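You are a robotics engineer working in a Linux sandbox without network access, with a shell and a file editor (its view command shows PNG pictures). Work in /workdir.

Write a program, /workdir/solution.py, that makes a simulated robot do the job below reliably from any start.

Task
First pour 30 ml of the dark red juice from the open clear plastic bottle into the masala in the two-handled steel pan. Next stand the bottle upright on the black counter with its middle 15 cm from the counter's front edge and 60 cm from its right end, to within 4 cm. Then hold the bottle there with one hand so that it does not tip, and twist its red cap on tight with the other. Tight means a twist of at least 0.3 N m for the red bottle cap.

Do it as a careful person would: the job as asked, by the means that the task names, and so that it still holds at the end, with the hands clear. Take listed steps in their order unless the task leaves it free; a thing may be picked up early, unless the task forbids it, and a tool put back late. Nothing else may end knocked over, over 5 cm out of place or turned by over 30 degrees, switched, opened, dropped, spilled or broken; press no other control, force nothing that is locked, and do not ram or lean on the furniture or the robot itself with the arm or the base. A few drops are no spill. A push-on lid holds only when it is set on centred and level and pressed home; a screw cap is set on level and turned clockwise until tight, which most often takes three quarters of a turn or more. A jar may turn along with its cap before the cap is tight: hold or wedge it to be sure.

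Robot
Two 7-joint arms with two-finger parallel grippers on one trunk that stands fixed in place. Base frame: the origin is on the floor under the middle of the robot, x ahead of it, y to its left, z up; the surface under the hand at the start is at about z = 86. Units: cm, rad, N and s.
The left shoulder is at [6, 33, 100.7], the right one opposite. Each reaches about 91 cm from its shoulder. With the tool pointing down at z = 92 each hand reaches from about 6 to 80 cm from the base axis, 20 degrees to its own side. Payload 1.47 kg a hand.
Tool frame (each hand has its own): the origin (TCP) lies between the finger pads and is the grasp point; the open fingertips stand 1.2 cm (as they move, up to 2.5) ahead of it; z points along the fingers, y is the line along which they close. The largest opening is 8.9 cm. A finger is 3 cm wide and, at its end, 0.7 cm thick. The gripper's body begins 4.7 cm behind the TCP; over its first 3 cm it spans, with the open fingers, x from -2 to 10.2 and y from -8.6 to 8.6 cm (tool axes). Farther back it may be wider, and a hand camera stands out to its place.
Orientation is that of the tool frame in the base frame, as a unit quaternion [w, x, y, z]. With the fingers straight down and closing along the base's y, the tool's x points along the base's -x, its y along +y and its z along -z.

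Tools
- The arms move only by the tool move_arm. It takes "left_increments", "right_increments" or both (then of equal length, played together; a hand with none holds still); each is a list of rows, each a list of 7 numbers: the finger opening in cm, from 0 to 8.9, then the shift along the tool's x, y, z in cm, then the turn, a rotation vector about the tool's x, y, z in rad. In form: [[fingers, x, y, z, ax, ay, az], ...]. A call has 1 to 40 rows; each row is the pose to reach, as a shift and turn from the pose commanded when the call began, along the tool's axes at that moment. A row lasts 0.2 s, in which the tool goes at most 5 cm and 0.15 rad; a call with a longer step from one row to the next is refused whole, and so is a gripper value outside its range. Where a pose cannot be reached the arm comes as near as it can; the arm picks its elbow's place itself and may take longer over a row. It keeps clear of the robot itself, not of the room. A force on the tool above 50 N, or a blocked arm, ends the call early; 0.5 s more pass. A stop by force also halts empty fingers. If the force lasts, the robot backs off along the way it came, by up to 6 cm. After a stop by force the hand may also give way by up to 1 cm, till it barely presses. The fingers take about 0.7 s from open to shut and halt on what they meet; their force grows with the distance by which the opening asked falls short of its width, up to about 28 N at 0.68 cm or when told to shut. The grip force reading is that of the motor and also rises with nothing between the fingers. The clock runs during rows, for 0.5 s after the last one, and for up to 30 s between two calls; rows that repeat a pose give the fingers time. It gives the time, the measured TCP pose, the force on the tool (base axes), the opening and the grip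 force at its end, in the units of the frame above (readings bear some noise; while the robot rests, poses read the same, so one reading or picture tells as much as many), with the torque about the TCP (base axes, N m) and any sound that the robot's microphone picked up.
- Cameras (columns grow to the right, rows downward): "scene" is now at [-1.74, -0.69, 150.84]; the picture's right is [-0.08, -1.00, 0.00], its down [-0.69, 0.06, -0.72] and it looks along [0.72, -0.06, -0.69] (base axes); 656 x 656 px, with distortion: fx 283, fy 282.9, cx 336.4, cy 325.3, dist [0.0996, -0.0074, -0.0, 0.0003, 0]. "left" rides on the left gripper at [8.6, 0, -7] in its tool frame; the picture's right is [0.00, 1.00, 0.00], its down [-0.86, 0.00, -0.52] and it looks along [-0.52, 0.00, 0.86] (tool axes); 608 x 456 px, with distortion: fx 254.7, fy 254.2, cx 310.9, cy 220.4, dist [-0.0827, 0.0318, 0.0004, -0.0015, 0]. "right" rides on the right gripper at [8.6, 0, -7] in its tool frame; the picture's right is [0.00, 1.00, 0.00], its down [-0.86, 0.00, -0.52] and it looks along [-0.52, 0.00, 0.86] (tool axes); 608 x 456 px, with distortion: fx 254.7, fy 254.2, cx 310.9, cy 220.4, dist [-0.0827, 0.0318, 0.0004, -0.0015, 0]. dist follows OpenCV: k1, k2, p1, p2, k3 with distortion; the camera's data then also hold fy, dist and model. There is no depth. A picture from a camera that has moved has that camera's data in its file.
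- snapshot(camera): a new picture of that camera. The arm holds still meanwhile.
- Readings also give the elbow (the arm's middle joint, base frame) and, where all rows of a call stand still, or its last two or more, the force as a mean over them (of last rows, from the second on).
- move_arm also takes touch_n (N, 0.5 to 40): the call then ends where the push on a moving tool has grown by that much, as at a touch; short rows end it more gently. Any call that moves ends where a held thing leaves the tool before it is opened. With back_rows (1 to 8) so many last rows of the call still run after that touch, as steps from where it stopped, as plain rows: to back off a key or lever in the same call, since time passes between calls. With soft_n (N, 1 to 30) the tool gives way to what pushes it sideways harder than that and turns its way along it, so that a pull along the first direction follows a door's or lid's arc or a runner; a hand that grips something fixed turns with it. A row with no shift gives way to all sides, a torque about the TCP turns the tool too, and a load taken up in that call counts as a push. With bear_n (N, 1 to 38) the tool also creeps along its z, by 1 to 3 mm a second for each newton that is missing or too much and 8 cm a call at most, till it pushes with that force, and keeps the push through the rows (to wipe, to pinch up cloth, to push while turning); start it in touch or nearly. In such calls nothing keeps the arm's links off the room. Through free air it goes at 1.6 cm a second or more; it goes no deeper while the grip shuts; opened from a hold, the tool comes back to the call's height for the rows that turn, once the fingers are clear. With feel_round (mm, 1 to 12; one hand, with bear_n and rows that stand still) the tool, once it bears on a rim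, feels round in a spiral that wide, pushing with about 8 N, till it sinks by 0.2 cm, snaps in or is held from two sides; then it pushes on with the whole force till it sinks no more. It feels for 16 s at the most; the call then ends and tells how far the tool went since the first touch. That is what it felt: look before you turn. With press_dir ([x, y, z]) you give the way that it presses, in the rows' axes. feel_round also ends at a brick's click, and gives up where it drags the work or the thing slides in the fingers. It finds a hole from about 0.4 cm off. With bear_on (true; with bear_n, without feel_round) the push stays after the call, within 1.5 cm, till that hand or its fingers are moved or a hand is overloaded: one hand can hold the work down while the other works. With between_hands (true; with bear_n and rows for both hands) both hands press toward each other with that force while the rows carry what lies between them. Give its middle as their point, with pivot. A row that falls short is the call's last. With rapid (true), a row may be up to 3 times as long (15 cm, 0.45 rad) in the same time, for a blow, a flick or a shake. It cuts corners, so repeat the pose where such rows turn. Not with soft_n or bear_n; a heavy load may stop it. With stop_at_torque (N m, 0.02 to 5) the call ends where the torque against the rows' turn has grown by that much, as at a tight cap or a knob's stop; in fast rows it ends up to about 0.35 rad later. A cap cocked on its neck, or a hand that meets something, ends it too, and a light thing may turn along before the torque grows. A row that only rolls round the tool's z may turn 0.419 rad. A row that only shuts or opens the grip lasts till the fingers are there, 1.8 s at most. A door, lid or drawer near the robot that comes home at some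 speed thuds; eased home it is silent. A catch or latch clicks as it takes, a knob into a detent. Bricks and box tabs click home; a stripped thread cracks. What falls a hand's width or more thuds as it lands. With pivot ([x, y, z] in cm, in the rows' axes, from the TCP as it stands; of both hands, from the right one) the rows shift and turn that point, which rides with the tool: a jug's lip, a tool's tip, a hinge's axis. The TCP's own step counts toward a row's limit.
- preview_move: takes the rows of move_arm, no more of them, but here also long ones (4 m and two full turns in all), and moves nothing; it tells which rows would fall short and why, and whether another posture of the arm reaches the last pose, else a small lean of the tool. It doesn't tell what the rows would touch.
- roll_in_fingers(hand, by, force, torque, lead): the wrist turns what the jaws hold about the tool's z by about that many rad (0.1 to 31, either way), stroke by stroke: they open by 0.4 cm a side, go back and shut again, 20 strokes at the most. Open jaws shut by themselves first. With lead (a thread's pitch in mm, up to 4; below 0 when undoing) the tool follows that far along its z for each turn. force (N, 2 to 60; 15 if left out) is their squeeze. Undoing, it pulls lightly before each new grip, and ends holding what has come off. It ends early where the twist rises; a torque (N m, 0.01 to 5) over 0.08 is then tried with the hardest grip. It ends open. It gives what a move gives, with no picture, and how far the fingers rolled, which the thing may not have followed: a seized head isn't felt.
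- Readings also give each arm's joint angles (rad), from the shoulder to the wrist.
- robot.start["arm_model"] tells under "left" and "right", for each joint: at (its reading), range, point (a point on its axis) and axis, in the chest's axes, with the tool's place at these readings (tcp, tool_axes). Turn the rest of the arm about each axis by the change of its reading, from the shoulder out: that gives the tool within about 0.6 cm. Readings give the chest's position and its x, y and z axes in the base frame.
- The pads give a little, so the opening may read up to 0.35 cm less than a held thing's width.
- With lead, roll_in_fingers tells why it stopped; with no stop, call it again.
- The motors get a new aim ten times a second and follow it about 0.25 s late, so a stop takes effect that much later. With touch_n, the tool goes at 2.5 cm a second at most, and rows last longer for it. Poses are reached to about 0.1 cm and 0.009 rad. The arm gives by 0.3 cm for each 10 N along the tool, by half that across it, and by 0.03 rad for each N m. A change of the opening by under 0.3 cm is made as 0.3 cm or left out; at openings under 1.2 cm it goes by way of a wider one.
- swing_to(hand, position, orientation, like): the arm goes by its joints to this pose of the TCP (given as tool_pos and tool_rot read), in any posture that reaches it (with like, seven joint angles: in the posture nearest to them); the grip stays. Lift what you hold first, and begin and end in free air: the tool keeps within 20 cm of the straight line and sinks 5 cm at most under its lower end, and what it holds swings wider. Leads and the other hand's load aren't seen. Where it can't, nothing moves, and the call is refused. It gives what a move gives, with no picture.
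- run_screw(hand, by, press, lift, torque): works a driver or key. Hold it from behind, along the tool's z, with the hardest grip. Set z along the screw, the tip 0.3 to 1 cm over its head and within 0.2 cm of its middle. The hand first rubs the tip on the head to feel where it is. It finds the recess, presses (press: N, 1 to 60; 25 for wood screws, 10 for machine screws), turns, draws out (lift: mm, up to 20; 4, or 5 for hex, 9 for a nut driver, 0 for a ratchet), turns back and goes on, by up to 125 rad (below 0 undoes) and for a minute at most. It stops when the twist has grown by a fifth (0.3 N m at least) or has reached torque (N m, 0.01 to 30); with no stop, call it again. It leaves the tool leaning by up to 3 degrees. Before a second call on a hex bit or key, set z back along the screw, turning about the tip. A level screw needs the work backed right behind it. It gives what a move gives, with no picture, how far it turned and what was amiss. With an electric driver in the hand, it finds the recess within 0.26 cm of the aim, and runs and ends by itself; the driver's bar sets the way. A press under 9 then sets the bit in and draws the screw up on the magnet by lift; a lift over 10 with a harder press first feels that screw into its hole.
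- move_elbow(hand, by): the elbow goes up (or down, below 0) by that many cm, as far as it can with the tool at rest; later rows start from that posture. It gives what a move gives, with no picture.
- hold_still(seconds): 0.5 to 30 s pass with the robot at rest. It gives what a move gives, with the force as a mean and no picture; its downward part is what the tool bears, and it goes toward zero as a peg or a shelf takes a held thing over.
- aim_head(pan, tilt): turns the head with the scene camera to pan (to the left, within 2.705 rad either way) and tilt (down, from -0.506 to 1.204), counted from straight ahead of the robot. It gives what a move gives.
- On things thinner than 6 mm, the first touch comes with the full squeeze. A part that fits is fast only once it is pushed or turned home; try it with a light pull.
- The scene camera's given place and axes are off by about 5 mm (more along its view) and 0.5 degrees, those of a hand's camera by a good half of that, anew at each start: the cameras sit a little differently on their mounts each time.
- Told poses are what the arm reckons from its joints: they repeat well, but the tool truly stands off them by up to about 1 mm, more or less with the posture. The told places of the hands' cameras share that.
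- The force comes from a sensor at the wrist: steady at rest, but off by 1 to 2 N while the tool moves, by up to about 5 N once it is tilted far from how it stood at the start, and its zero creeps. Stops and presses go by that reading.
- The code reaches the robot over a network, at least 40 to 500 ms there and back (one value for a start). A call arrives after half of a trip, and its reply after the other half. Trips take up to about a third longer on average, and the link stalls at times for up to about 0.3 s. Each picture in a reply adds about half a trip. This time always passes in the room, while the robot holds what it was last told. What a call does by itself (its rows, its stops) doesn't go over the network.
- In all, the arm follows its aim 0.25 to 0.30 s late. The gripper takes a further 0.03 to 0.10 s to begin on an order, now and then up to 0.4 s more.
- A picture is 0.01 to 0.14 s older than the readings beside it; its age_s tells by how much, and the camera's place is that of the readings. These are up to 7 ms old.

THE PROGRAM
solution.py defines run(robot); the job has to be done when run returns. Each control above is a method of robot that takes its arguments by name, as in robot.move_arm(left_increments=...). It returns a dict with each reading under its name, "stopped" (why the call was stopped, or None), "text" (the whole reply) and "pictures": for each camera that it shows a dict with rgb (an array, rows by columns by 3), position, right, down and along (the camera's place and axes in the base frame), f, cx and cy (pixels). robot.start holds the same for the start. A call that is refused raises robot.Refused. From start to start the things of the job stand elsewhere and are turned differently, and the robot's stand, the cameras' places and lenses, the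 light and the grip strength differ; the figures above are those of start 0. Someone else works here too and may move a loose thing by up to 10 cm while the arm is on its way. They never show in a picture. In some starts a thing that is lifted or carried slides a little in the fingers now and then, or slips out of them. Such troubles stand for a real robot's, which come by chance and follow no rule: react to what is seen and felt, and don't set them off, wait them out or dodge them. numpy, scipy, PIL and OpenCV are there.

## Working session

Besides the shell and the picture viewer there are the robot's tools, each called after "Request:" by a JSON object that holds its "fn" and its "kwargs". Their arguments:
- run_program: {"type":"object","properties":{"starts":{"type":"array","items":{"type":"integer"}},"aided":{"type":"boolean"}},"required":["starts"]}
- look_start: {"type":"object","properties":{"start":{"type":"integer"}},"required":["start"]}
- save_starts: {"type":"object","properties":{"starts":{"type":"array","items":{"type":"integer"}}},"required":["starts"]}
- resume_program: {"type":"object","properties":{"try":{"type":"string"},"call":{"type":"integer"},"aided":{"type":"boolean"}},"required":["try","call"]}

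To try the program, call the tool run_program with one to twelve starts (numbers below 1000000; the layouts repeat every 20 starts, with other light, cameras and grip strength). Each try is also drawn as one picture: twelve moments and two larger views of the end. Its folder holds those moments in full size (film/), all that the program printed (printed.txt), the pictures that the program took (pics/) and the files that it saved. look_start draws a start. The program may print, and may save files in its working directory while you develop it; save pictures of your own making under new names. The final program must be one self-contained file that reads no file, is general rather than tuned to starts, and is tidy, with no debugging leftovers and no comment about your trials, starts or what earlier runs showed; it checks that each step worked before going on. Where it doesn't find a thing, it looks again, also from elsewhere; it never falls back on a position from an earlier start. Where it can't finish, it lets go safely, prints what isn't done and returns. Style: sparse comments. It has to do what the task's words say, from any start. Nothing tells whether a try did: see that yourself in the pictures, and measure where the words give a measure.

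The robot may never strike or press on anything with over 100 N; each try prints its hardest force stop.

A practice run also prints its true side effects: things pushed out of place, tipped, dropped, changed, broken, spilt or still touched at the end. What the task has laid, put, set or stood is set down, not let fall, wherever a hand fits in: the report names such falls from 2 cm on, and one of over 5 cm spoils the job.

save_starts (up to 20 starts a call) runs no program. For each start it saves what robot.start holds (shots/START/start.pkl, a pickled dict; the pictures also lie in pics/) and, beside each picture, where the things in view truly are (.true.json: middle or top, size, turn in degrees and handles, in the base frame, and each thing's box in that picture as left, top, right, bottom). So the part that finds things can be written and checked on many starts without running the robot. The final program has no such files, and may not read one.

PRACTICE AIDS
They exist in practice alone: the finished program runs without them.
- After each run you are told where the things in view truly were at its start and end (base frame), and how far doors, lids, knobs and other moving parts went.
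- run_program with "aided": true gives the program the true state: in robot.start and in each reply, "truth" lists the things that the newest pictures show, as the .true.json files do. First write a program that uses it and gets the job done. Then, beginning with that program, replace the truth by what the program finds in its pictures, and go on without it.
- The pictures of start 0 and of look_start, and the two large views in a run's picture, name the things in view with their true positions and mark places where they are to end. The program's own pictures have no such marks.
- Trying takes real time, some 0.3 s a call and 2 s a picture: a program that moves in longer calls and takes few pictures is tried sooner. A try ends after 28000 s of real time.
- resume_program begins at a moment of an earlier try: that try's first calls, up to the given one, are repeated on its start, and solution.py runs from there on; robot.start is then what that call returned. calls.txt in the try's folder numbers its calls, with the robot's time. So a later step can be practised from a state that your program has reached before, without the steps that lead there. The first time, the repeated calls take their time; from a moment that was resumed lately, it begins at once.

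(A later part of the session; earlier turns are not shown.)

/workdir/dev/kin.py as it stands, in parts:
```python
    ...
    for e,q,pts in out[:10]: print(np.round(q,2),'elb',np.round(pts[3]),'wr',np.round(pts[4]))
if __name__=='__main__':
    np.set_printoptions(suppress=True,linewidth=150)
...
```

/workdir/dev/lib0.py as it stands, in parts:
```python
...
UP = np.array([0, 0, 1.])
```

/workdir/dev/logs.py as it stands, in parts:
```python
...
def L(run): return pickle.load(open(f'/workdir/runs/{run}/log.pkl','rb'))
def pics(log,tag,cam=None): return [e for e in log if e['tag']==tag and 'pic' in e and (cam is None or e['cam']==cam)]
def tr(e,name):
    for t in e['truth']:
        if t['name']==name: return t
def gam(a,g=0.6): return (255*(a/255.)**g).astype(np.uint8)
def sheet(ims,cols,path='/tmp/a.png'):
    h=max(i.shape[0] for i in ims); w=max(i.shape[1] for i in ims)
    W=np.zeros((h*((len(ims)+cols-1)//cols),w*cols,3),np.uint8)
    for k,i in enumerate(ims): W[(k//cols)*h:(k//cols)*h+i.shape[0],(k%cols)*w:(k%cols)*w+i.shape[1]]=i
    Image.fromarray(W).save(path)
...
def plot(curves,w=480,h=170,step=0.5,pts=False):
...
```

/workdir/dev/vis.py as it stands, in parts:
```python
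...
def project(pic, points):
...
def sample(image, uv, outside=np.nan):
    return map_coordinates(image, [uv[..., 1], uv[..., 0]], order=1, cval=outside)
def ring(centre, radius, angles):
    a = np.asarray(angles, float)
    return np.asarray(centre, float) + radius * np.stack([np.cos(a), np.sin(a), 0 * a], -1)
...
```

View /tmp/a.png

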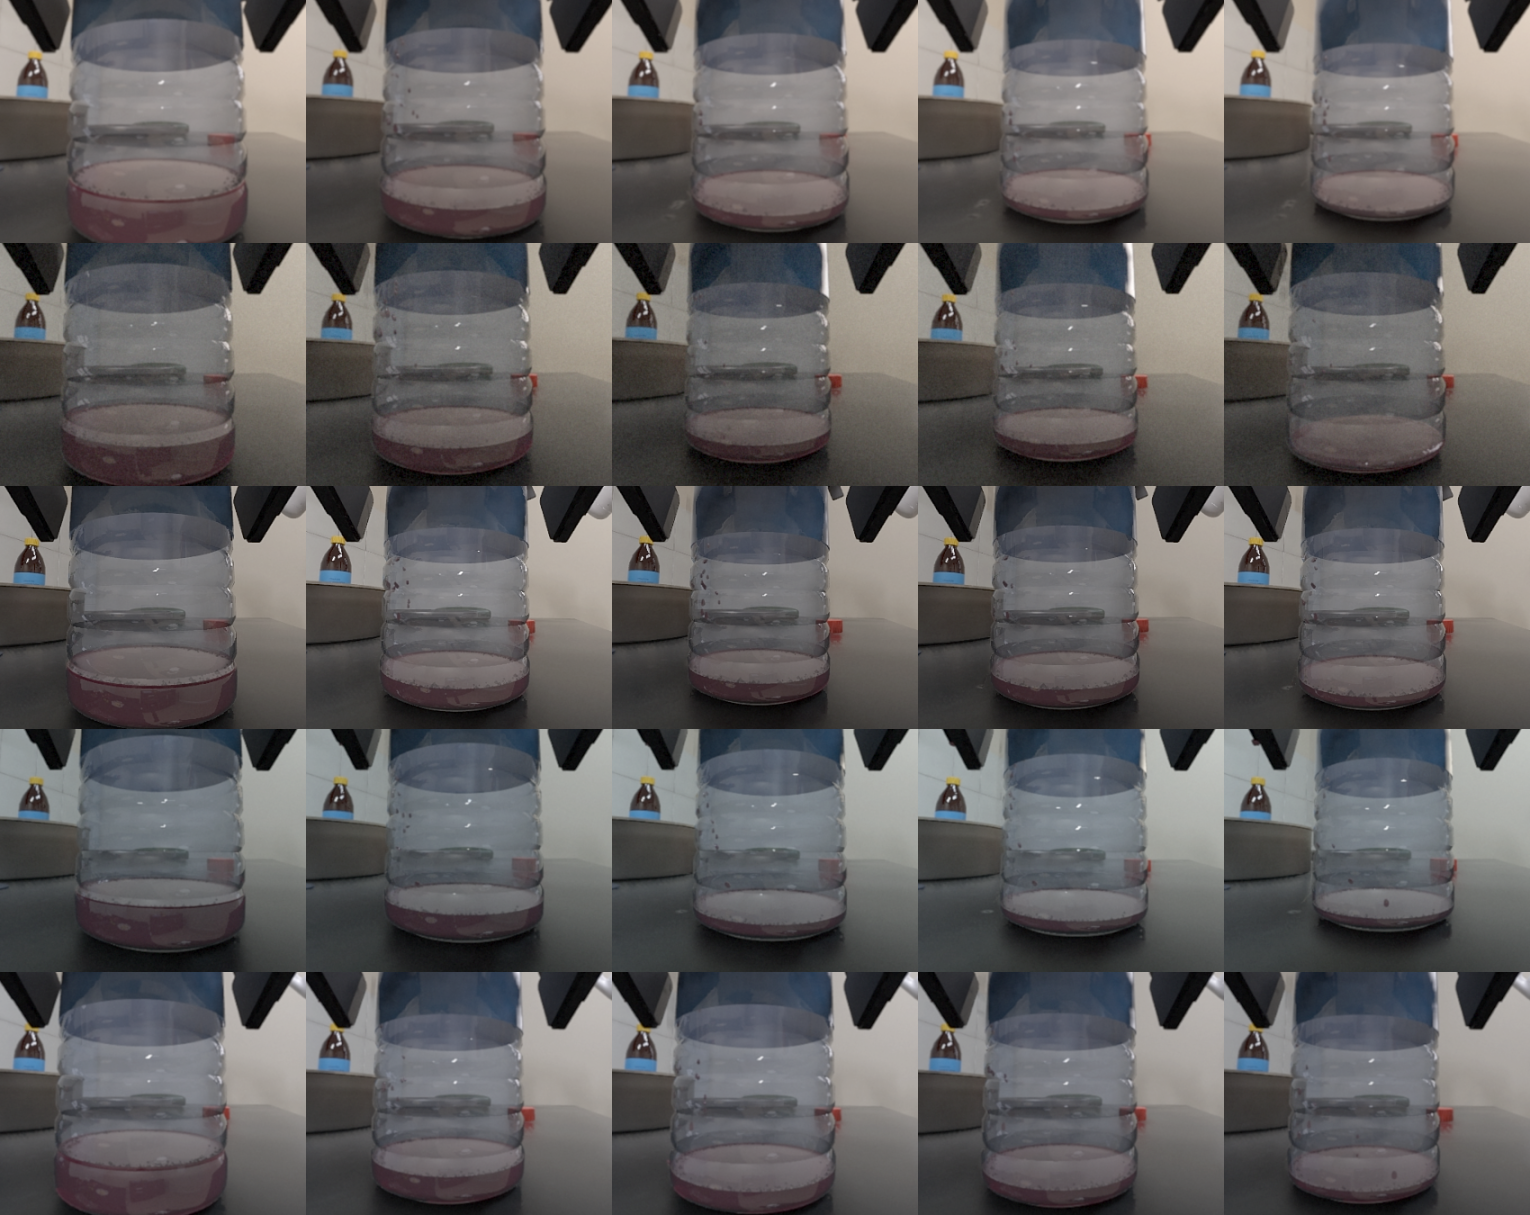

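```bash
cd /workdir/dev; cat > /tmp/v1.py <<'E'
import sys; sys.path.insert(0,'/workdir/dev')
from logs import *
ims=[]
for s,k in ((7,0),(7,3),(5,0),(5,4),(2,0),(2,4)):
    log=L(f'007_start{s}')
    e=pics(log,'level')[k]
    im=e['pic']['rgb'][::-1,::-1]
    ims.append(cv2.resize(gam(im[130:410,190:420],0.6),None,fx=2.2,fy=2.2,interpolation=cv2.INTER_CUBIC))
    print(tr(e,'clear bottle'), e['left'][0], e['pic']['position'])
sheet(ims,3)
E
python /tmp/v1.py
```

```text
{'name': 'clear bottle', 'centre': [44.0, 14.9, 94.1], 'size': [7.2, 7.2, 16.3], 'yaw': -122.0, 'tilt': 0, 'foot_top_z': [86.0, 102.3]} [43.94 15.31 94.71] [40.56 24.7  89.79]
{'name': 'clear bottle', 'centre': [44.6, 13.8, 94.1], 'size': [7.2, 7.2, 16.3], 'yaw': -115.0, 'tilt': 0, 'foot_top_z': [86.0, 102.3]} [43.82 15.29 94.65] [40.39 24.68 89.74]
{'name': 'clear bottle', 'centre': [49.0, 5.0, 94.1], 'size': [7.2, 7.2, 16.3], 'yaw': 67.0, 'tilt': 0, 'foot_top_z': [86.0, 102.3]} [48.9   5.3  94.74] [45.47 14.73 89.89]
{'name': 'clear bottle', 'centre': [49.5, 4.3, 94.1], 'size': [7.2, 7.2, 16.3], 'yaw': 65.0, 'tilt': 0, 'foot_top_z': [86.0, 102.3]} [48.82  5.25 94.69] [45.37 14.69 89.8 ]
{'name': 'clear bottle', 'centre': [49.1, 10.0, 94.1], 'size': [7.2, 7.2, 16.3], 'yaw': 171.0, 'tilt': 0, 'foot_top_z': [86.0, 102.3]} [48.86 10.24 94.74] [45.48 19.6  89.83]
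{'name': 'clear bottle', 'centre': [49.7, 7.9, 94.1], 'size': [7.2, 7.2, 16.3], 'yaw': 180.0, 'tilt': 0, 'foot_top_z': [86.0, 102.3]} [48.91 10.31 94.71] [45.55 19.69 89.79]
```

View /tmp/a.png

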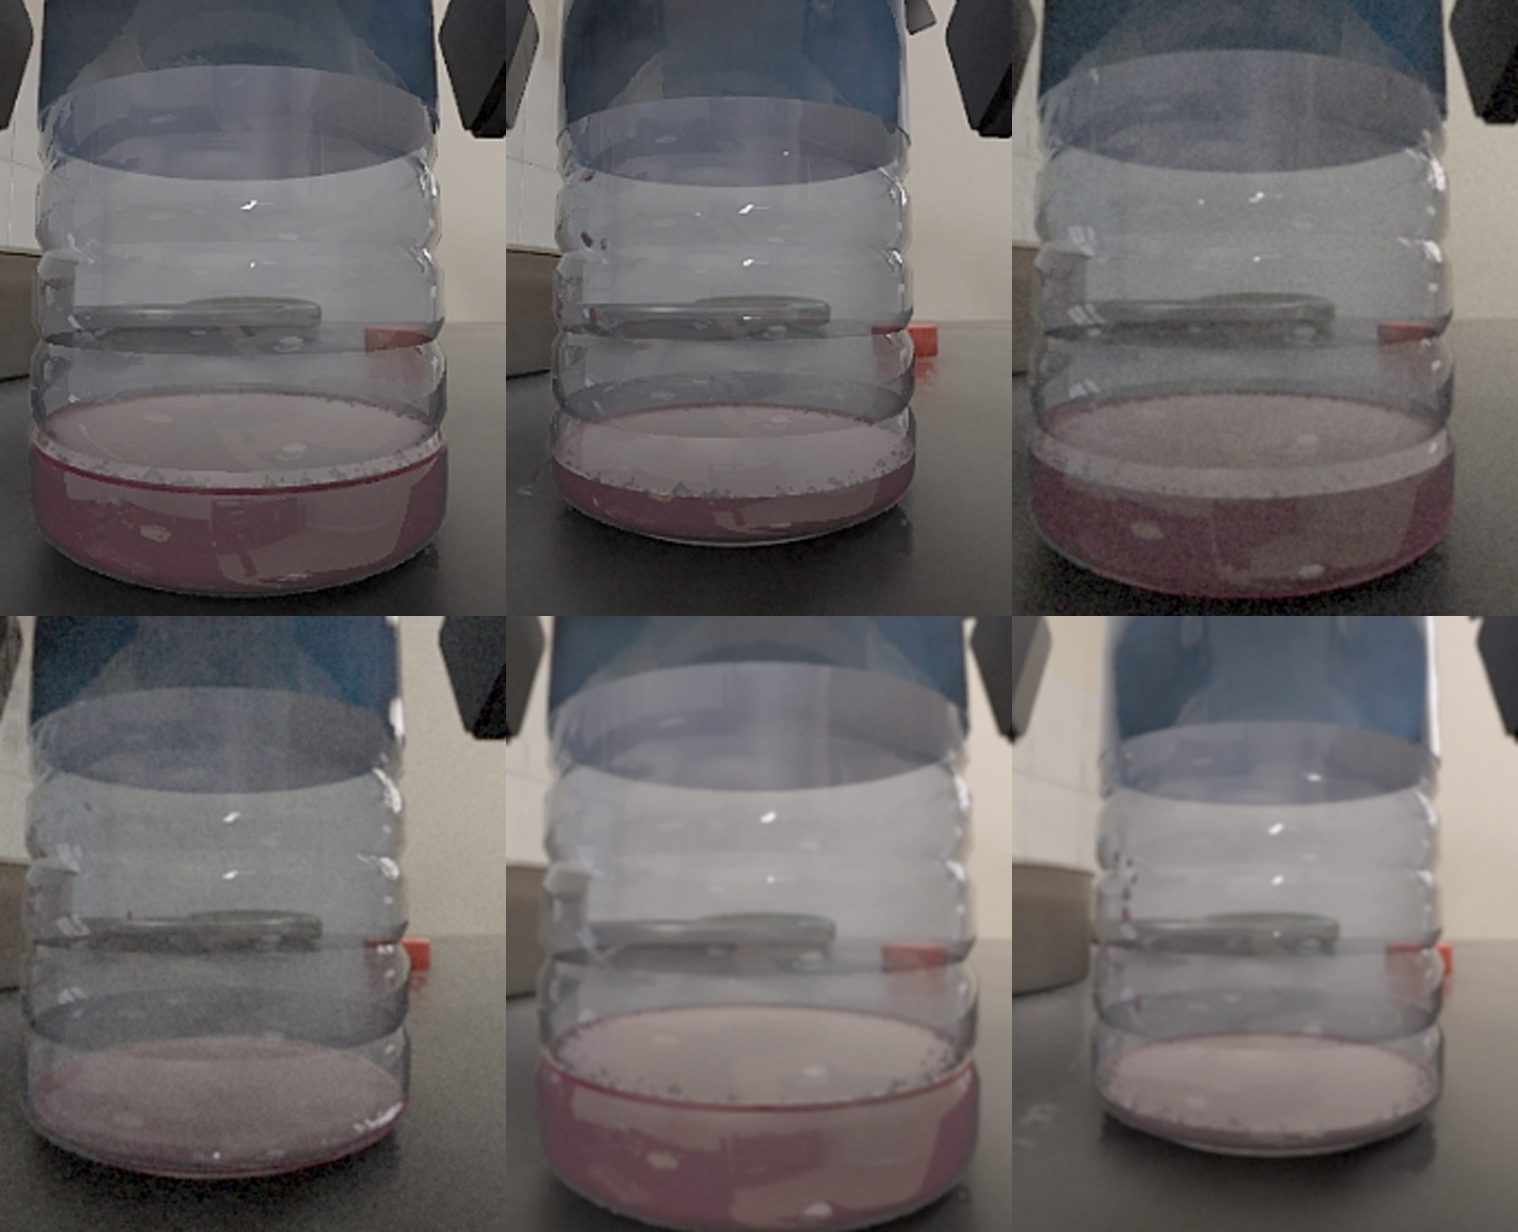

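```bash
cd /workdir/dev; cat > lev2.py <<'E'
from logs import *; from vis import *
def edge_points(pic, img, pts, direction, span=0.5, sigma=1.2, step=0.02):
    """strongest rise of img along direction about each point"""
    s=np.arange(-span,span+1e-6,step)
    P=pts[:,None]+s[None,:,None]*np.asarray(direction).reshape(-1,1,3)
    v=sample(img,project(pic,P))
    g=gaussian_filter1d(np.nan_to_num(v),sigma,axis=1,order=1)
    k=np.clip(np.argmax(g[:,2:-2],1)+2,1,len(s)-2); i=np.arange(len(pts))
    a,b,c=g[i,k-1],g[i,k],g[i,k+1]
    d=s[k]+step*np.clip(0.5*(a-c)/np.minimum(a-2*b+c,-1e-9),-1,1)
    return d,b
if __name__=='__main__':
  ims=[]
  for s in (2,5,7,10,18):
    log=L(f'007_start{s}'); C=[[],[],[],[]]
    for e in pics(log,'level'):
        p=e['pic']; g=rgb(p,0.7); lg=np.log(g+6)
        B=np.array(tr(e,'clear bottle')['centre']); B[2]=86
        d=B-p['position']; az=np.arctan2(d[1],d[0])
        zs=np.arange(5.3,7.3,0.01)
        for k,(a0,w,F) in enumerate(((0,1.0,lg[...,0]+lg[...,1]-lg[...,2]),(np.pi,0.9,lg[...,0]+lg[...,1]-lg[...,2]))):
            P=ring(B,3.6,az+a0+np.linspace(-w,w,60))[None]+zs[:,None,None]*UP
            C[k].append((zs,np.mean(sample(F,project(p,P)),1)))
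        zs=np.arange(-0.5,2.7,0.01)
        for k,(a0,w,F) in enumerate(((0,0.6,g[...,0]-g[...,1]),(np.pi,0.6,lg[...,1]))):
            P=ring(B,3.5,az+a0+np.linspace(-w,w,60))[None]+zs[:,None,None]*UP
            C[k+2].append((zs,np.mean(sample(F,project(p,P)),1)))
    ims+=[plot(c,w=380,h=200) for c in C]
  sheet(ims,4)
E
python lev2.py
```

```text
(no output)
```

View /tmp/a.png

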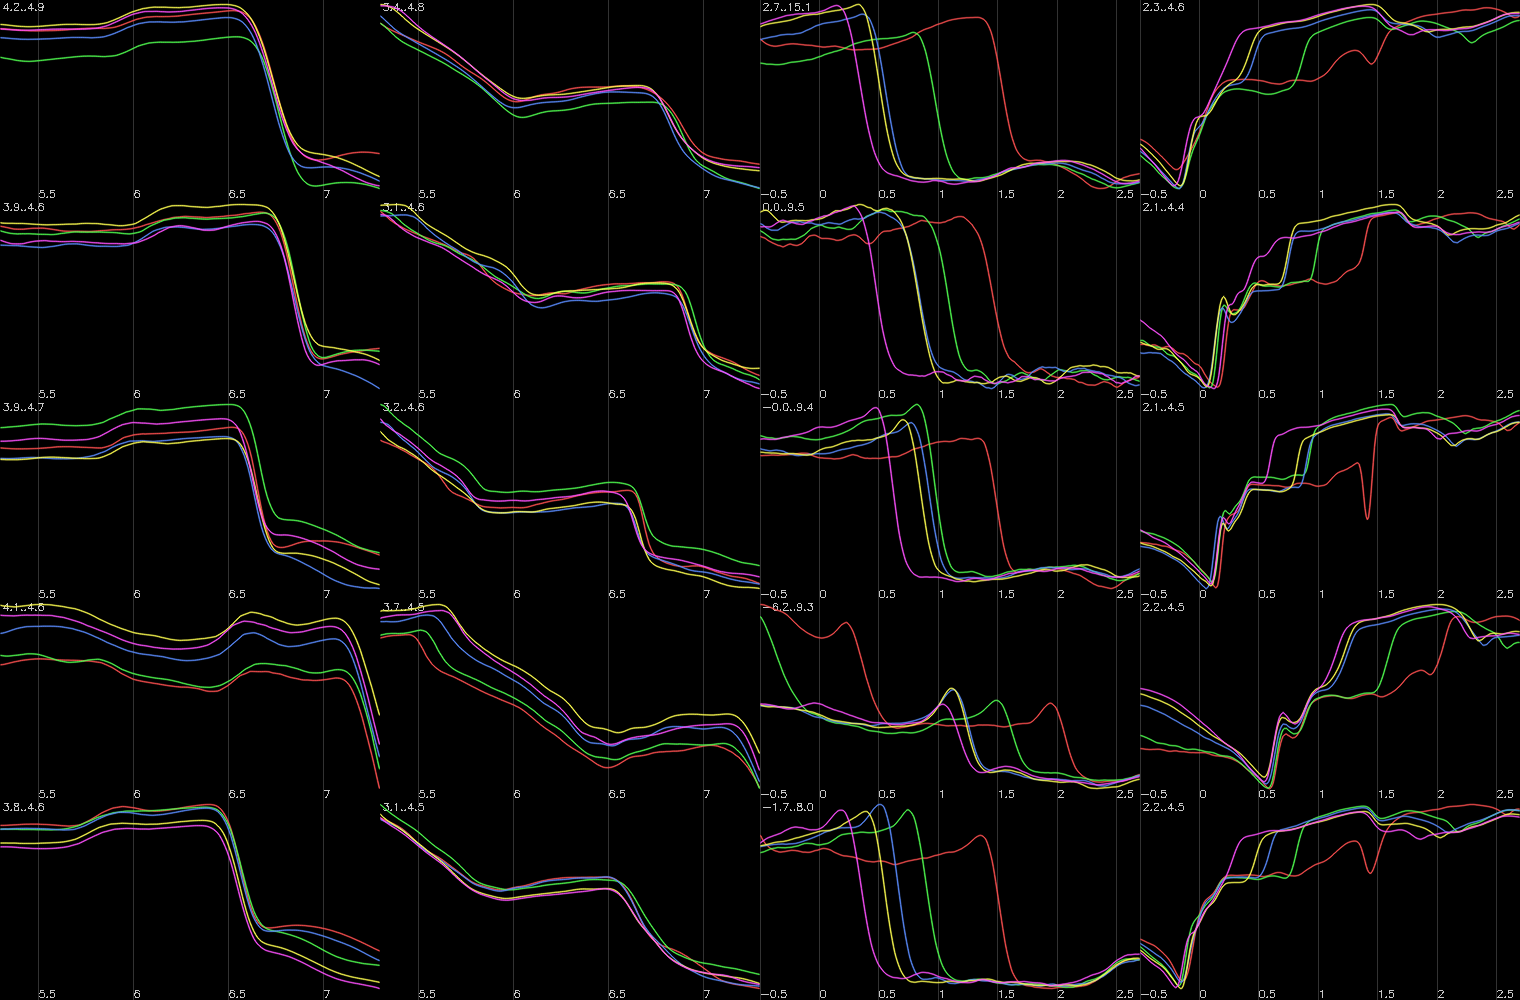

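```bash
cd /workdir/dev; cat > lev3.py <<'E'
from logs import *; from vis import *
from scipy.optimize import minimize
LABEL=6.7
def fit(p,B0,verbose=False):
    g=rgb(p,1.0); lg=np.log(g+6); F=lg[...,0]+lg[...,1]-lg[...,2]
    blue=lg[...,2]-lg[...,0]
    def score(B,d):
        v=B-p['position']; az=np.arctan2(v[1],v[0]); t=np.arccos(-3.6/np.hypot(v[0],v[1]))
        far=ring(B+LABEL*UP,3.6,az+np.linspace(-t+.35,t-.35,70)); near=ring(B+LABEL*UP,3.6,az+np.linspace(t+.25,2*np.pi-t-.25,70))
        s=0
        for P,k in ((far,1.3),(near,0.8)):
            s+=np.nanmean(np.clip(sample(F,project(p,P-d*k*UP))-sample(F,project(p,P+d*k*UP)),-.6,.6))
        return s
    best=max(((score(B0+[x,y,z],0.25),x,y,z) for x in np.arange(-1,1.01,.5) for y in np.arange(-1,1.01,.5) for z in np.arange(-.9,.91,.15)))
    B=B0+best[1:]
    for d in (0.2,0.08):
        r=minimize(lambda q:-score(q,d),B,method='Nelder-Mead',options=dict(initial_simplex=B+np.vstack([np.zeros(3),np.diag([.3,.3,.1])]),xatol=.003,fatol=1e-5)); B=r.x
    return B,-r.fun
def level(p,B,r=3.5):
    g=rgb(p,0.7); v=B-p['position']; az=np.arctan2(v[1],v[0])
    zs=np.arange(-0.2,2.9,0.01); out=[]
    P=ring(B,r,az+np.linspace(-.6,.6,60))[None]+zs[:,None,None]*UP
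    c=np.mean(sample(g[...,0]-g[...,1],project(p,P)),1); d=-gaussian_filter1d(c,3,order=1); d[:20]=0
    pk=[i for i in range(1,len(d)-1) if d[i]>=d[i-1] and d[i]>d[i+1] and d[i]>0.5*d.max()]
    out.append(zs[pk[-1]])
    P=ring(B,r,az+np.pi+np.linspace(-.8,.8,60))[None]+zs[:,None,None]*UP
    c=np.mean(sample(g[...,1],project(p,P)),1); d=gaussian_filter1d(c,2,order=1)
    out.append(zs[np.argmax(d*(abs(zs-out[0])<.2))])
    c=np.mean(sample(np.log(g[...,1]+6),project(p,ring(B,3.4,az+np.pi+np.linspace(-.8,.8,60))[None]+(zs-.6)[:,None,None]*UP)),1); d=gaussian_filter1d(c,2,order=1)
    out.append(zs[np.nanargmax(d*(zs<.6+min(.3,out[0]-.15)))]-.6)
    return out
if __name__=='__main__':
  for s in (2,5,7,10,18):
    log=L(f'007_start{s}'); print(s)
    W=[np.mean(e['w']) for e in log if e['tag']=='weights']; k=0
    for e in log:
        if e['tag'] not in ('first','level','level2'): continue
        p=e['pic']; T=np.array(tr(e,'clear bottle')['centre']); T[2]=86
        B,sc=fit(p,T+[.3,-.3,0]); lv=level(p,B)
        w=''
        if e['tag']=='level': w=round(W[k],3); k+=1
        print('  %-7s'%e['tag'],np.round(B-T,2),round(sc,2),np.round(lv,2),w)
E
python lev3.py
```

```text
2
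  first   [-0.29  0.54 -0.08] 0.96 [1.68 1.75 0.25] 
  level   [-0.49  0.38 -0.06] 0.92 [1.68 1.75 0.26] 0.82
  level2  [-0.47  0.45 -0.05] 0.9 [1.68 1.73 0.23] 
  level   [-0.44  0.49 -0.04] 0.87 [1.14 1.14 0.24] 0.645
  level   [-0.42  0.4  -0.06] 0.83 [0.73 0.73 0.2 ] 0.545
  level   [-0.37  0.28 -0.02] 0.74 [0.6  0.58 0.1 ] 0.435
  level   [-0.41  0.35 -0.03] 0.73 [0.47 0.47 0.1 ] 0.402
  level2  [-0.42  0.41 -0.03] 0.76 [0.5  0.51 0.13] 
5
  first   [-0.05  0.33  0.09] 0.95 [1.44 1.43 0.24] 
  level   [0.   0.32 0.08] 0.92 [1.42 1.42 0.24] 0.74
  level2  [-0.07  0.32  0.06] 0.88 [1.45 1.44 0.25] 
  level   [-0.11  0.42  0.06] 0.92 [1.1  1.08 0.25] 0.55
  level   [0.09 0.22 0.14] 0.72 [0.72 0.67 0.  ] 0.53
  level   [-0.    0.23  0.12] 0.71 [0.75 0.71 0.07] 0.515
  level   [-0.1   0.35  0.06] 0.84 [0.49 0.55 0.26] 0.445
  level2  [-0.2   0.37  0.03] 0.78 [0.62 0.67 0.25] 
7
  first   [-0.08  0.02 -0.09] 0.86 [1.57 1.57 0.26] 
  level   [-0.07  0.12 -0.07] 0.91 [1.58 1.58 0.28] 0.848
  level2  [-0.06  0.12 -0.08] 0.84 [1.57 1.57 0.24] 
  level   [ 0.01 -0.05 -0.01] 0.8 [0.97 0.93 0.11] 0.595
  level   [ 0.01 -0.11 -0.03] 0.76 [0.93 0.89 0.06] 0.585
  level   [-0.06 -0.08 -0.02] 0.83 [0.86 0.82 0.11] 0.54
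  level   [ 0.02 -0.12 -0.04] 0.8 [0.63 0.58 0.09] 0.46
  level2  [ 0.01 -0.17 -0.01] 0.79 [0.59 0.55 0.03] 
10
  first   [-0.45  0.24  0.56] 1.05 [1.56 1.56 0.23] 
  level   [-0.45  0.09  0.54] 1.05 [1.56 1.55 0.22] 0.782
  level2  [-0.48  0.07  0.54] 0.97 [1.57 1.57 0.23] 
  level   [-0.45  0.07  0.56] 1.01 [1.09 1.07 0.17] 0.59
  level   [-0.48  0.05  0.54] 0.91 [0.75 0.74 0.18] 0.445
  level   [-0.53  0.05  0.56] 0.84 [0.72 0.7  0.15] 0.45
  level   [-0.45  0.01  0.55] 0.81 [0.64 0.62 0.12] 0.422
  level2  [-0.52 -0.04  0.58] 0.83 [0.63 0.61 0.11] 
18
  first   [-0.02  0.41 -0.21] 0.82 [1.75 1.83 0.25] 
  level   [ 0.04  0.4  -0.2 ] 0.94 [1.77 1.84 0.27] 0.885
  level2  [-0.    0.48 -0.21] 0.87 [1.78 1.87 0.29] 
  level   [ 0.12  0.29 -0.14] 0.75 [1.09 1.06 0.1 ] 0.64
  level   [ 0.08  0.41 -0.2 ] 0.88 [0.94 0.94 0.25] 0.525
  level   [ 0.09  0.3  -0.17] 0.77 [0.77 0.75 0.15] 0.49
  level   [ 0.18  0.3  -0.16] 0.77 [0.56 0.53 0.1 ] 0.415
  level2  [ 0.18  0.21 -0.15] 0.76 [0.54 0.5  0.04] 
```

```bash
cd /workdir/dev; cat > /tmp/v1.py <<'E'
import sys; sys.path.insert(0,'/workdir/dev')
from lev3 import *
ims=[]
for s,k in ((5,1),(5,2),(5,3),(18,1),(18,2),(18,4)):
    log=L(f'007_start{s}')
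    e=pics(log,'level')[k]; p=e['pic']
    T=np.array(tr(e,'clear bottle')['centre']); T[2]=86
    B,sc=fit(p,T)
    im=cv2.resize(gam(p['rgb'],0.5),None,fx=2.2,fy=2.2,interpolation=cv2.INTER_CUBIC)
    for z,r in ((6.7,3.6),(0,3.3),(level(p,B)[0],3.5)):
        for q in project(p,ring(B+z*UP,r,np.linspace(0,6.28,50))): cv2.circle(im,tuple(((q+.5)*2.2-.5).round().astype(int)),1,(0,255,0),-1)
    im=im[::-1,::-1]
    ims.append(im[286:902,418:924])
sheet(ims,3)
E
python /tmp/v1.py
```

```text
(no output)
```

View /tmp/a.png

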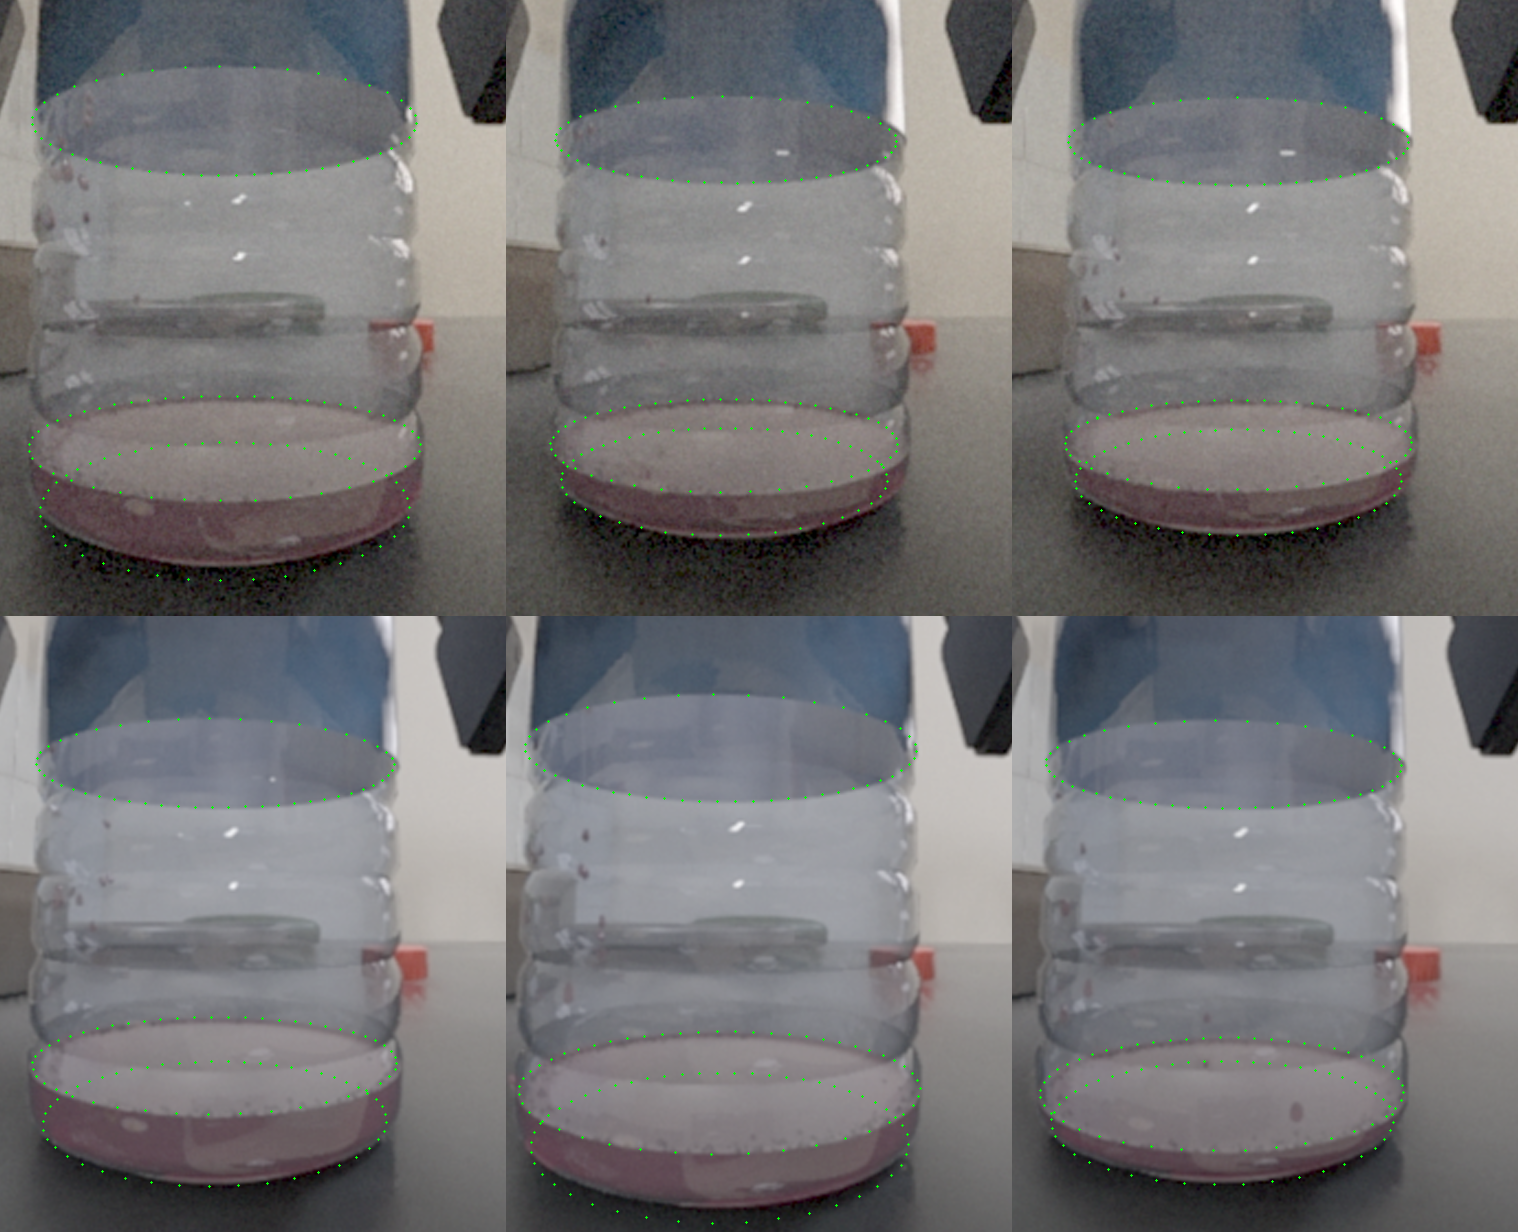

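```bash
cd /workdir/dev; cat > lev4.py <<'E'
from logs import *; from vis import *
from scipy.optimize import minimize
import sys
LABEL=6.7
ZB=float(sys.argv[1]) if len(sys.argv)>1 else 0.15
def fit(p,B0,verbose=False):
    g=rgb(p,0.9); lg=np.log(g+6); F=lg[...,0]+lg[...,1]-lg[...,2]; Rd=lg[...,0]
    def score(B,d):
        v=B-p['position']; az=np.arctan2(v[1],v[0]); t=np.arccos(-3.6/np.hypot(v[0],v[1]))
        far=ring(B+LABEL*UP,3.6,az+np.linspace(-t+.35,t-.35,70)); near=ring(B+LABEL*UP,3.6,az+np.linspace(t+.25,2*np.pi-t-.25,70))
        base=ring(B+ZB*UP,3.4,az+np.pi+np.linspace(-.9,.9,70))
        s=0
        for P,k,I in ((far,1.3,F),(near,0.8,F),(base,-0.8,Rd)):
            s+=np.nanmean(np.clip(sample(I,project(p,P-d*k*UP))-sample(I,project(p,P+d*k*UP)),-.6,.6))
        return s
    best=max(((score(B0+[x,y,z],0.25),x,y,z) for x in np.arange(-1,1.01,.33) for y in np.arange(-1,1.01,.33) for z in np.arange(-.9,.91,.15)))
    B=B0+best[1:]
    for d in (0.2,0.08):
        r=minimize(lambda q:-score(q,d),B,method='Nelder-Mead',options=dict(initial_simplex=B+np.vstack([np.zeros(3),np.diag([.3,.3,.1])]),xatol=.003,fatol=1e-5)); B=r.x
    return B,-r.fun
from lev3 import level
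if __name__=='__main__':
  for s in (2,5,7,10,18):
    log=L(f'007_start{s}'); print(s)
    W=[np.mean(e['w']) for e in log if e['tag']=='weights']; k=0
    for e in log:
        if e['tag'] not in ('first','level','level2'): continue
        p=e['pic']; T=np.array(tr(e,'clear bottle')['centre']); T[2]=86
        B,sc=fit(p,T+[.3,-.3,0]); lv=level(p,B)
        w=''
        if e['tag']=='level': w=round(W[k],3); k+=1
        print('  %-7s'%e['tag'],np.round(B-T,2),round(np.linalg.norm((B-p['position'])[:2]),1),round(sc,2),np.round(lv,2),w)
E
python lev4.py
```

```text
2
  first   [-0.3   0.49 -0.06] 9.7 1.56 [1.65 1.71 0.2 ] 
  level   [-0.47  0.3  -0.02] 9.8 1.52 [1.64 1.69 0.18] 0.82
  level2  [-0.44  0.37 -0.02] 10.4 1.51 [1.64 1.67 0.16] 
  level   [-0.43  0.4  -0.01] 10.6 1.48 [1.09 1.07 0.16] 0.645
  level   [-0.4   0.36 -0.05] 11.1 1.44 [0.7  0.69 0.16] 0.545
  level   [-0.25 -0.19  0.16] 12.2 0.97 [ 0.33  0.21 -0.3 ] 0.435
  level   [-0.36  0.02  0.07] 12.4 1.19 [ 0.3   0.24 -0.15] 0.402
  level2  [-0.36  0.02  0.09] 12.5 1.22 [ 0.3   0.24 -0.16] 
5
  first   [-0.03  0.27  0.12] 10.0 1.56 [1.41 1.38 0.18] 
  level   [0.   0.26 0.1 ] 10.1 1.53 [1.4  1.38 0.19] 0.74
  level2  [-0.04  0.24  0.09] 10.7 1.49 [1.41 1.38 0.17] 
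  level   [-0.1   0.34  0.09] 10.8 1.53 [1.06 1.03 0.18] 0.55
  level   [ 0.25 -0.37  0.37] 12.6 0.91 [ 0.38  0.21 -0.49] 0.53
  level   [ 0.25 -0.41  0.36] 12.7 0.93 [ 0.37  0.21 -0.48] 0.515
  level   [-0.06  0.24  0.1 ] 10.9 1.45 [0.43 0.45 0.16] 0.445
  level2  [ 0.09 -0.15  0.22] 12.1 1.03 [ 0.31  0.23 -0.21] 
7
  first   [-0.06 -0.04 -0.07] 10.3 1.47 [1.54 1.53 0.2 ] 
  level   [-0.03  0.01 -0.04] 10.4 1.51 [1.53 1.5  0.17] 0.848
  level2  [-0.03  0.02 -0.04] 11.0 1.44 [1.52 1.51 0.15] 
  level   [ 0.01 -0.03 -0.02] 11.7 1.42 [0.98 0.94 0.13] 0.595
  level   [-0.03 -0.02 -0.06] 12.2 1.37 [0.98 0.96 0.14] 0.585
  level   [-0.08 -0.05 -0.04] 11.7 1.45 [0.88 0.85 0.14] 0.54
  level   [-0.   -0.07 -0.06] 11.8 1.42 [0.65 0.62 0.13] 0.46
  level2  [ 0.18 -0.63  0.14] 13.2 1.01 [ 0.34  0.21 -0.33] 
10
  first   [-0.42  0.14  0.6 ] 10.2 1.63 [1.5  1.49 0.14] 
  level   [-0.43  0.01  0.58] 10.3 1.65 [1.51 1.49 0.14] 0.782
  level2  [-0.43 -0.04  0.59] 10.8 1.55 [1.51 1.49 0.13] 
  level   [-0.33 -0.16  0.68] 11.2 1.31 [ 0.94  0.88 -0.05] 0.59
  level   [-0.25 -0.56  0.84] 11.9 1.02 [ 0.34  0.2  -0.39] 0.445
  level   [-0.26 -0.55  0.85] 12.3 1.04 [ 0.32  0.2  -0.38] 0.45
  level   [-0.23 -0.54  0.79] 12.7 1.13 [ 2.76  2.78 -0.33] 0.422
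  level2  [-0.29 -0.56  0.8 ] 12.7 1.16 [ 0.31  0.2  -0.32] 
18
  first   [ 0.03  0.36 -0.18] 10.0 1.41 [1.72 1.78 0.18] 
  level   [ 0.08  0.31 -0.16] 10.2 1.53 [1.72 1.77 0.18] 0.885
  level2  [ 0.05  0.36 -0.16] 10.6 1.47 [1.72 1.78 0.18] 
  level   [ 0.11  0.31 -0.15] 11.5 1.37 [1.1  1.07 0.12] 0.64
  level   [ 0.14  0.33 -0.17] 10.7 1.48 [0.89 0.87 0.17] 0.525
  level   [ 0.11  0.28 -0.16] 11.3 1.38 [0.76 0.73 0.14] 0.49
  level   [ 0.18  0.32 -0.17] 11.5 1.39 [0.58 0.55 0.12] 0.415
  level2  [ 0.11  0.29 -0.18] 12.2 1.38 [0.59 0.57 0.12] 
```

```bash
cd /workdir/dev; cat > lev5.py <<'E'
from logs import *; from vis import *
from scipy.optimize import minimize
import sys
from lev4 import fit as fit0
from lev3 import level
LABEL=6.7
RL=float(sys.argv[2]) if len(sys.argv)>2 else 3.6
def fit(p,B0):
    g=rgb(p,0.9); lg=np.log(g+6); F=lg[...,0]+lg[...,1]-lg[...,2]
    def score(B,d):
        v=B-p['position']; az=np.arctan2(v[1],v[0]); t=np.arccos(-3.6/np.hypot(v[0],v[1]))
        far=ring(B+LABEL*UP,RL,az+np.linspace(-t+.35,t-.35,70)); near=ring(B+LABEL*UP,RL,az+np.linspace(t+.25,2*np.pi-t-.25,70))
        s=0
        for P,k,I in ((far,1.3,F),(near,0.8,F)):
            s+=np.nanmean(np.clip(sample(I,project(p,P-d*k*UP))-sample(I,project(p,P+d*k*UP)),-.6,.6))
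        return s
    best=max(((score(B0+[x,y,0],0.25),x,y,0) for x in np.arange(-1,1.01,.33) for y in np.arange(-1,1.01,.33)))
    B=B0+best[1:]
    for d in (0.2,0.08):
        r=minimize(lambda q:-score(np.r_[q,B[2]],d),B[:2],method='Nelder-Mead',options=dict(initial_simplex=B[:2]+np.vstack([np.zeros(2),np.diag([.3,.3])]),xatol=.003,fatol=1e-5)); B[:2]=r.x
    return B,-r.fun
if __name__=='__main__':
  for s in (2,5,7,10,18):
    log=L(f'007_start{s}'); print(s)
    W=[np.mean(e['w']) for e in log if e['tag']=='weights']; k=0; Z=None
    for e in log:
        if e['tag'] not in ('level','level2'): continue
        p=e['pic']; T=np.array(tr(e,'clear bottle')['centre']); T[2]=86
        if Z is None: B,sc=fit0(p,T+[.3,-.3,0]); Z=B[2]; off=B-T
        B,sc=fit(p,np.r_[T[:2],Z]); lv=level(p,B)
        w=''
        if e['tag']=='level': w=round(W[k],3); k+=1
        print('  %-7s'%e['tag'],np.round(B-T,2),round(np.linalg.norm((B-p['position'])[:2]),1),round(sc,2),np.round(lv,2),np.round(level(p,T+off),2),w)
E
python lev5.py 0.15
```

```text
2
  level   [-0.48  0.31 -0.02] 9.8 0.93 [1.64 1.69 0.18] [1.64 1.69 0.18] 0.82
  level2  [-0.44  0.39 -0.02] 10.3 0.91 [1.64 1.68 0.17] [1.63 1.65 0.13] 
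  level   [-0.43  0.44 -0.02] 10.6 0.89 [1.11 1.1  0.19] [1.08 1.06 0.13] 0.645
  level   [-0.4   0.3  -0.02] 11.1 0.84 [0.67 0.65 0.11] [0.67 0.66 0.12] 0.545
  level   [-0.37  0.31 -0.02] 11.7 0.76 [0.61 0.6  0.11] [0.62 0.61 0.13] 0.435
  level   [-0.42  0.31 -0.02] 12.1 0.74 [0.46 0.45 0.07] [0.46 0.46 0.08] 0.402
  level2  [-0.41  0.38 -0.02] 12.1 0.78 [0.49 0.49 0.11] [0.48 0.47 0.09] 
5
  level   [0.   0.27 0.1 ] 10.1 0.93 [1.4  1.38 0.19] [1.4  1.38 0.19] 0.74
  level2  [-0.04  0.23  0.1 ] 10.8 0.89 [1.4  1.37 0.16] [1.4  1.38 0.17] 
  level   [-0.09  0.33  0.1 ] 10.8 0.92 [1.05 1.01 0.17] [1.03 0.97 0.12] 0.55
  level   [-0.06  0.3   0.1 ] 11.8 0.74 [0.8  0.77 0.12] [0.79 0.74 0.09] 0.53
  level   [-0.03  0.27  0.1 ] 12.0 0.73 [0.78 0.74 0.11] [0.77 0.73 0.1 ] 0.515
  level   [-0.    0.27  0.1 ] 10.9 0.85 [0.42 0.45 0.16] [0.42 0.45 0.16] 0.445
  level2  [-0.02  0.19  0.1 ] 11.8 0.78 [0.51 0.5  0.08] [0.52 0.52 0.1 ] 
7
  level   [-0.03  0.03 -0.04] 10.3 0.92 [1.53 1.51 0.18] [1.53 1.5  0.17] 0.848
  level2  [-0.02  0.02 -0.04] 11.0 0.84 [1.51 1.5  0.14] [1.51 1.5  0.14] 
  level   [-0.01  0.01 -0.04] 11.7 0.81 [1.   0.97 0.16] [1.01 0.98 0.17] 0.595
  level   [ 0.01 -0.09 -0.04] 12.3 0.78 [0.94 0.91 0.08] [0.96 0.94 0.13] 0.585
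  level   [-0.06 -0.05 -0.04] 11.7 0.85 [0.88 0.85 0.13] [0.89 0.87 0.15] 0.54
  level   [ 0.01 -0.13 -0.04] 11.8 0.83 [0.62 0.58 0.09] [0.65 0.64 0.15] 0.46
  level2  [-0.   -0.12 -0.04] 12.6 0.8 [0.62 0.59 0.08] [0.65 0.64 0.13] 
10
  level   [-0.41  0.02  0.58] 10.3 1.05 [1.51 1.49 0.14] [1.51 1.49 0.14] 0.782
  level2  [-0.46  0.01  0.58] 10.7 0.98 [1.53 1.51 0.17] [1.53 1.51 0.17] 
  level   [-0.44  0.04  0.58] 10.9 1.02 [1.07 1.04 0.14] [1.06 1.03 0.13] 0.59
  level   [-0.44 -0.03  0.58] 11.3 0.92 [0.7  0.67 0.1 ] [0.7  0.68 0.12] 0.445
  level   [-0.52  0.01  0.58] 11.7 0.86 [0.69 0.67 0.12] [0.69 0.66 0.11] 0.45
  level   [-0.44 -0.05  0.58] 12.2 0.83 [0.61 0.58 0.07] [0.62 0.59 0.09] 0.422
  level2  [-0.52 -0.04  0.58] 12.1 0.85 [0.63 0.61 0.11] [0.63 0.61 0.11] 
18
  level   [ 0.06  0.31 -0.16] 10.2 0.94 [1.72 1.77 0.18] [1.72 1.77 0.18] 0.885
  level2  [ 0.03  0.36 -0.16] 10.5 0.87 [1.72 1.78 0.18] [1.71 1.76 0.15] 
  level   [ 0.11  0.35 -0.16] 11.4 0.77 [1.12 1.09 0.15] [1.11 1.08 0.14] 0.64
  level   [ 0.13  0.32 -0.16] 10.7 0.88 [0.88 0.86 0.16] [0.88 0.86 0.16] 0.525
  level   [ 0.09  0.28 -0.16] 11.3 0.78 [0.76 0.73 0.14] [0.77 0.75 0.16] 0.49
  level   [ 0.18  0.29 -0.16] 11.6 0.79 [0.56 0.53 0.09] [0.57 0.55 0.12] 0.415
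  level2  [ 0.12  0.25 -0.16] 12.2 0.78 [0.57 0.53 0.08] [0.58 0.56 0.12] 
```

```bash
cd /workdir/dev; cat > /tmp/v2.py <<'E'
import numpy as np
d=np.array([(1.64,.82,4),(1.11,.645,2),(.67,.545,2),(.61,.435,2),(.48,.402,4),(1.40,.74,4),(1.05,.55,2),(.80,.53,2),(.78,.515,2),(.5,.445,4),(1.53,.848,4),(1.0,.595,2),(.94,.585,2),(.88,.54,2),(.62,.46,4),(1.51,.782,4),(1.07,.59,2),(.70,.445,2),(.69,.45,2),(.62,.422,4),(1.72,.885,4),(1.12,.64,2),(.88,.525,2),(.76,.49,2),(.56,.415,4)])
w=np.sqrt(d[:,2])
c,cov=np.polyfit(d[:,0],d[:,1],1,w=w,cov=True); print(c,np.sqrt(np.diag(cov)),c[0]/9.81e-3)
print(np.round(d[:,1]-np.polyval(c,d[:,0]),2))
E
python /tmp/v2.py
cat > /tmp/v1.py <<'E'
import sys; sys.path.insert(0,'/workdir/dev')
from lev3 import *
ims=[]
for s,tag,k in ((5,'inhand',4),(5,'level',4),(5,'level2',1),(2,'inhand',4),(2,'level',4),(2,'level2',1)):
    log=L(f'007_start{s}')
    e=pics(log,tag)[k]; p=e['pic']
    im=cv2.resize(gam(p['rgb'],0.5),None,fx=2.2,fy=2.2,interpolation=cv2.INTER_CUBIC)
    im=im[::-1,::-1]
    ims.append(im[560:950,418:924]); print(e['t'],tr(e,'clear bottle'))
sheet(ims,3)
E
python /tmp/v1.py
```

```text
[0.38360568 0.21117182] [0.01389191 0.01473235] 39.10353526846334
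[-0.02  0.01  0.08 -0.01  0.01 -0.01 -0.06  0.01  0.    0.04  0.05  0.
  0.01 -0.01  0.01 -0.01 -0.03 -0.03 -0.03 -0.03  0.01 -0.   -0.02 -0.01
 -0.01]
253.8 {'name': 'clear bottle', 'centre': [49.8, 3.3, 96.4], 'size': [7.2, 7.2, 16.3], 'yaw': 65.0, 'tilt': 7, 'foot_top_z': [87.7, 105.1]}
258.5 {'name': 'clear bottle', 'centre': [49.5, 4.3, 94.1], 'size': [7.2, 7.2, 16.3], 'yaw': 65.0, 'tilt': 0, 'foot_top_z': [86.0, 102.3]}
298.5 {'name': 'clear bottle', 'centre': [49.6, 3.5, 94.1], 'size': [7.2, 7.2, 16.3], 'yaw': 64.0, 'tilt': 0, 'foot_top_z': [86.0, 102.3]}
231.9 {'name': 'clear bottle', 'centre': [49.8, 7.8, 97.6], 'size': [7.2, 7.2, 16.3], 'yaw': 180.0, 'tilt': 0, 'foot_top_z': [89.4, 105.8]}
237.0 {'name': 'clear bottle', 'centre': [49.7, 7.9, 94.1], 'size': [7.2, 7.2, 16.3], 'yaw': 180.0, 'tilt': 0, 'foot_top_z': [86.0, 102.3]}
276.8 {'name': 'clear bottle', 'centre': [49.8, 7.8, 94.1], 'size': [7.2, 7.2, 16.3], 'yaw': -177.0, 'tilt': 0, 'foot_top_z': [86.0, 102.3]}
```

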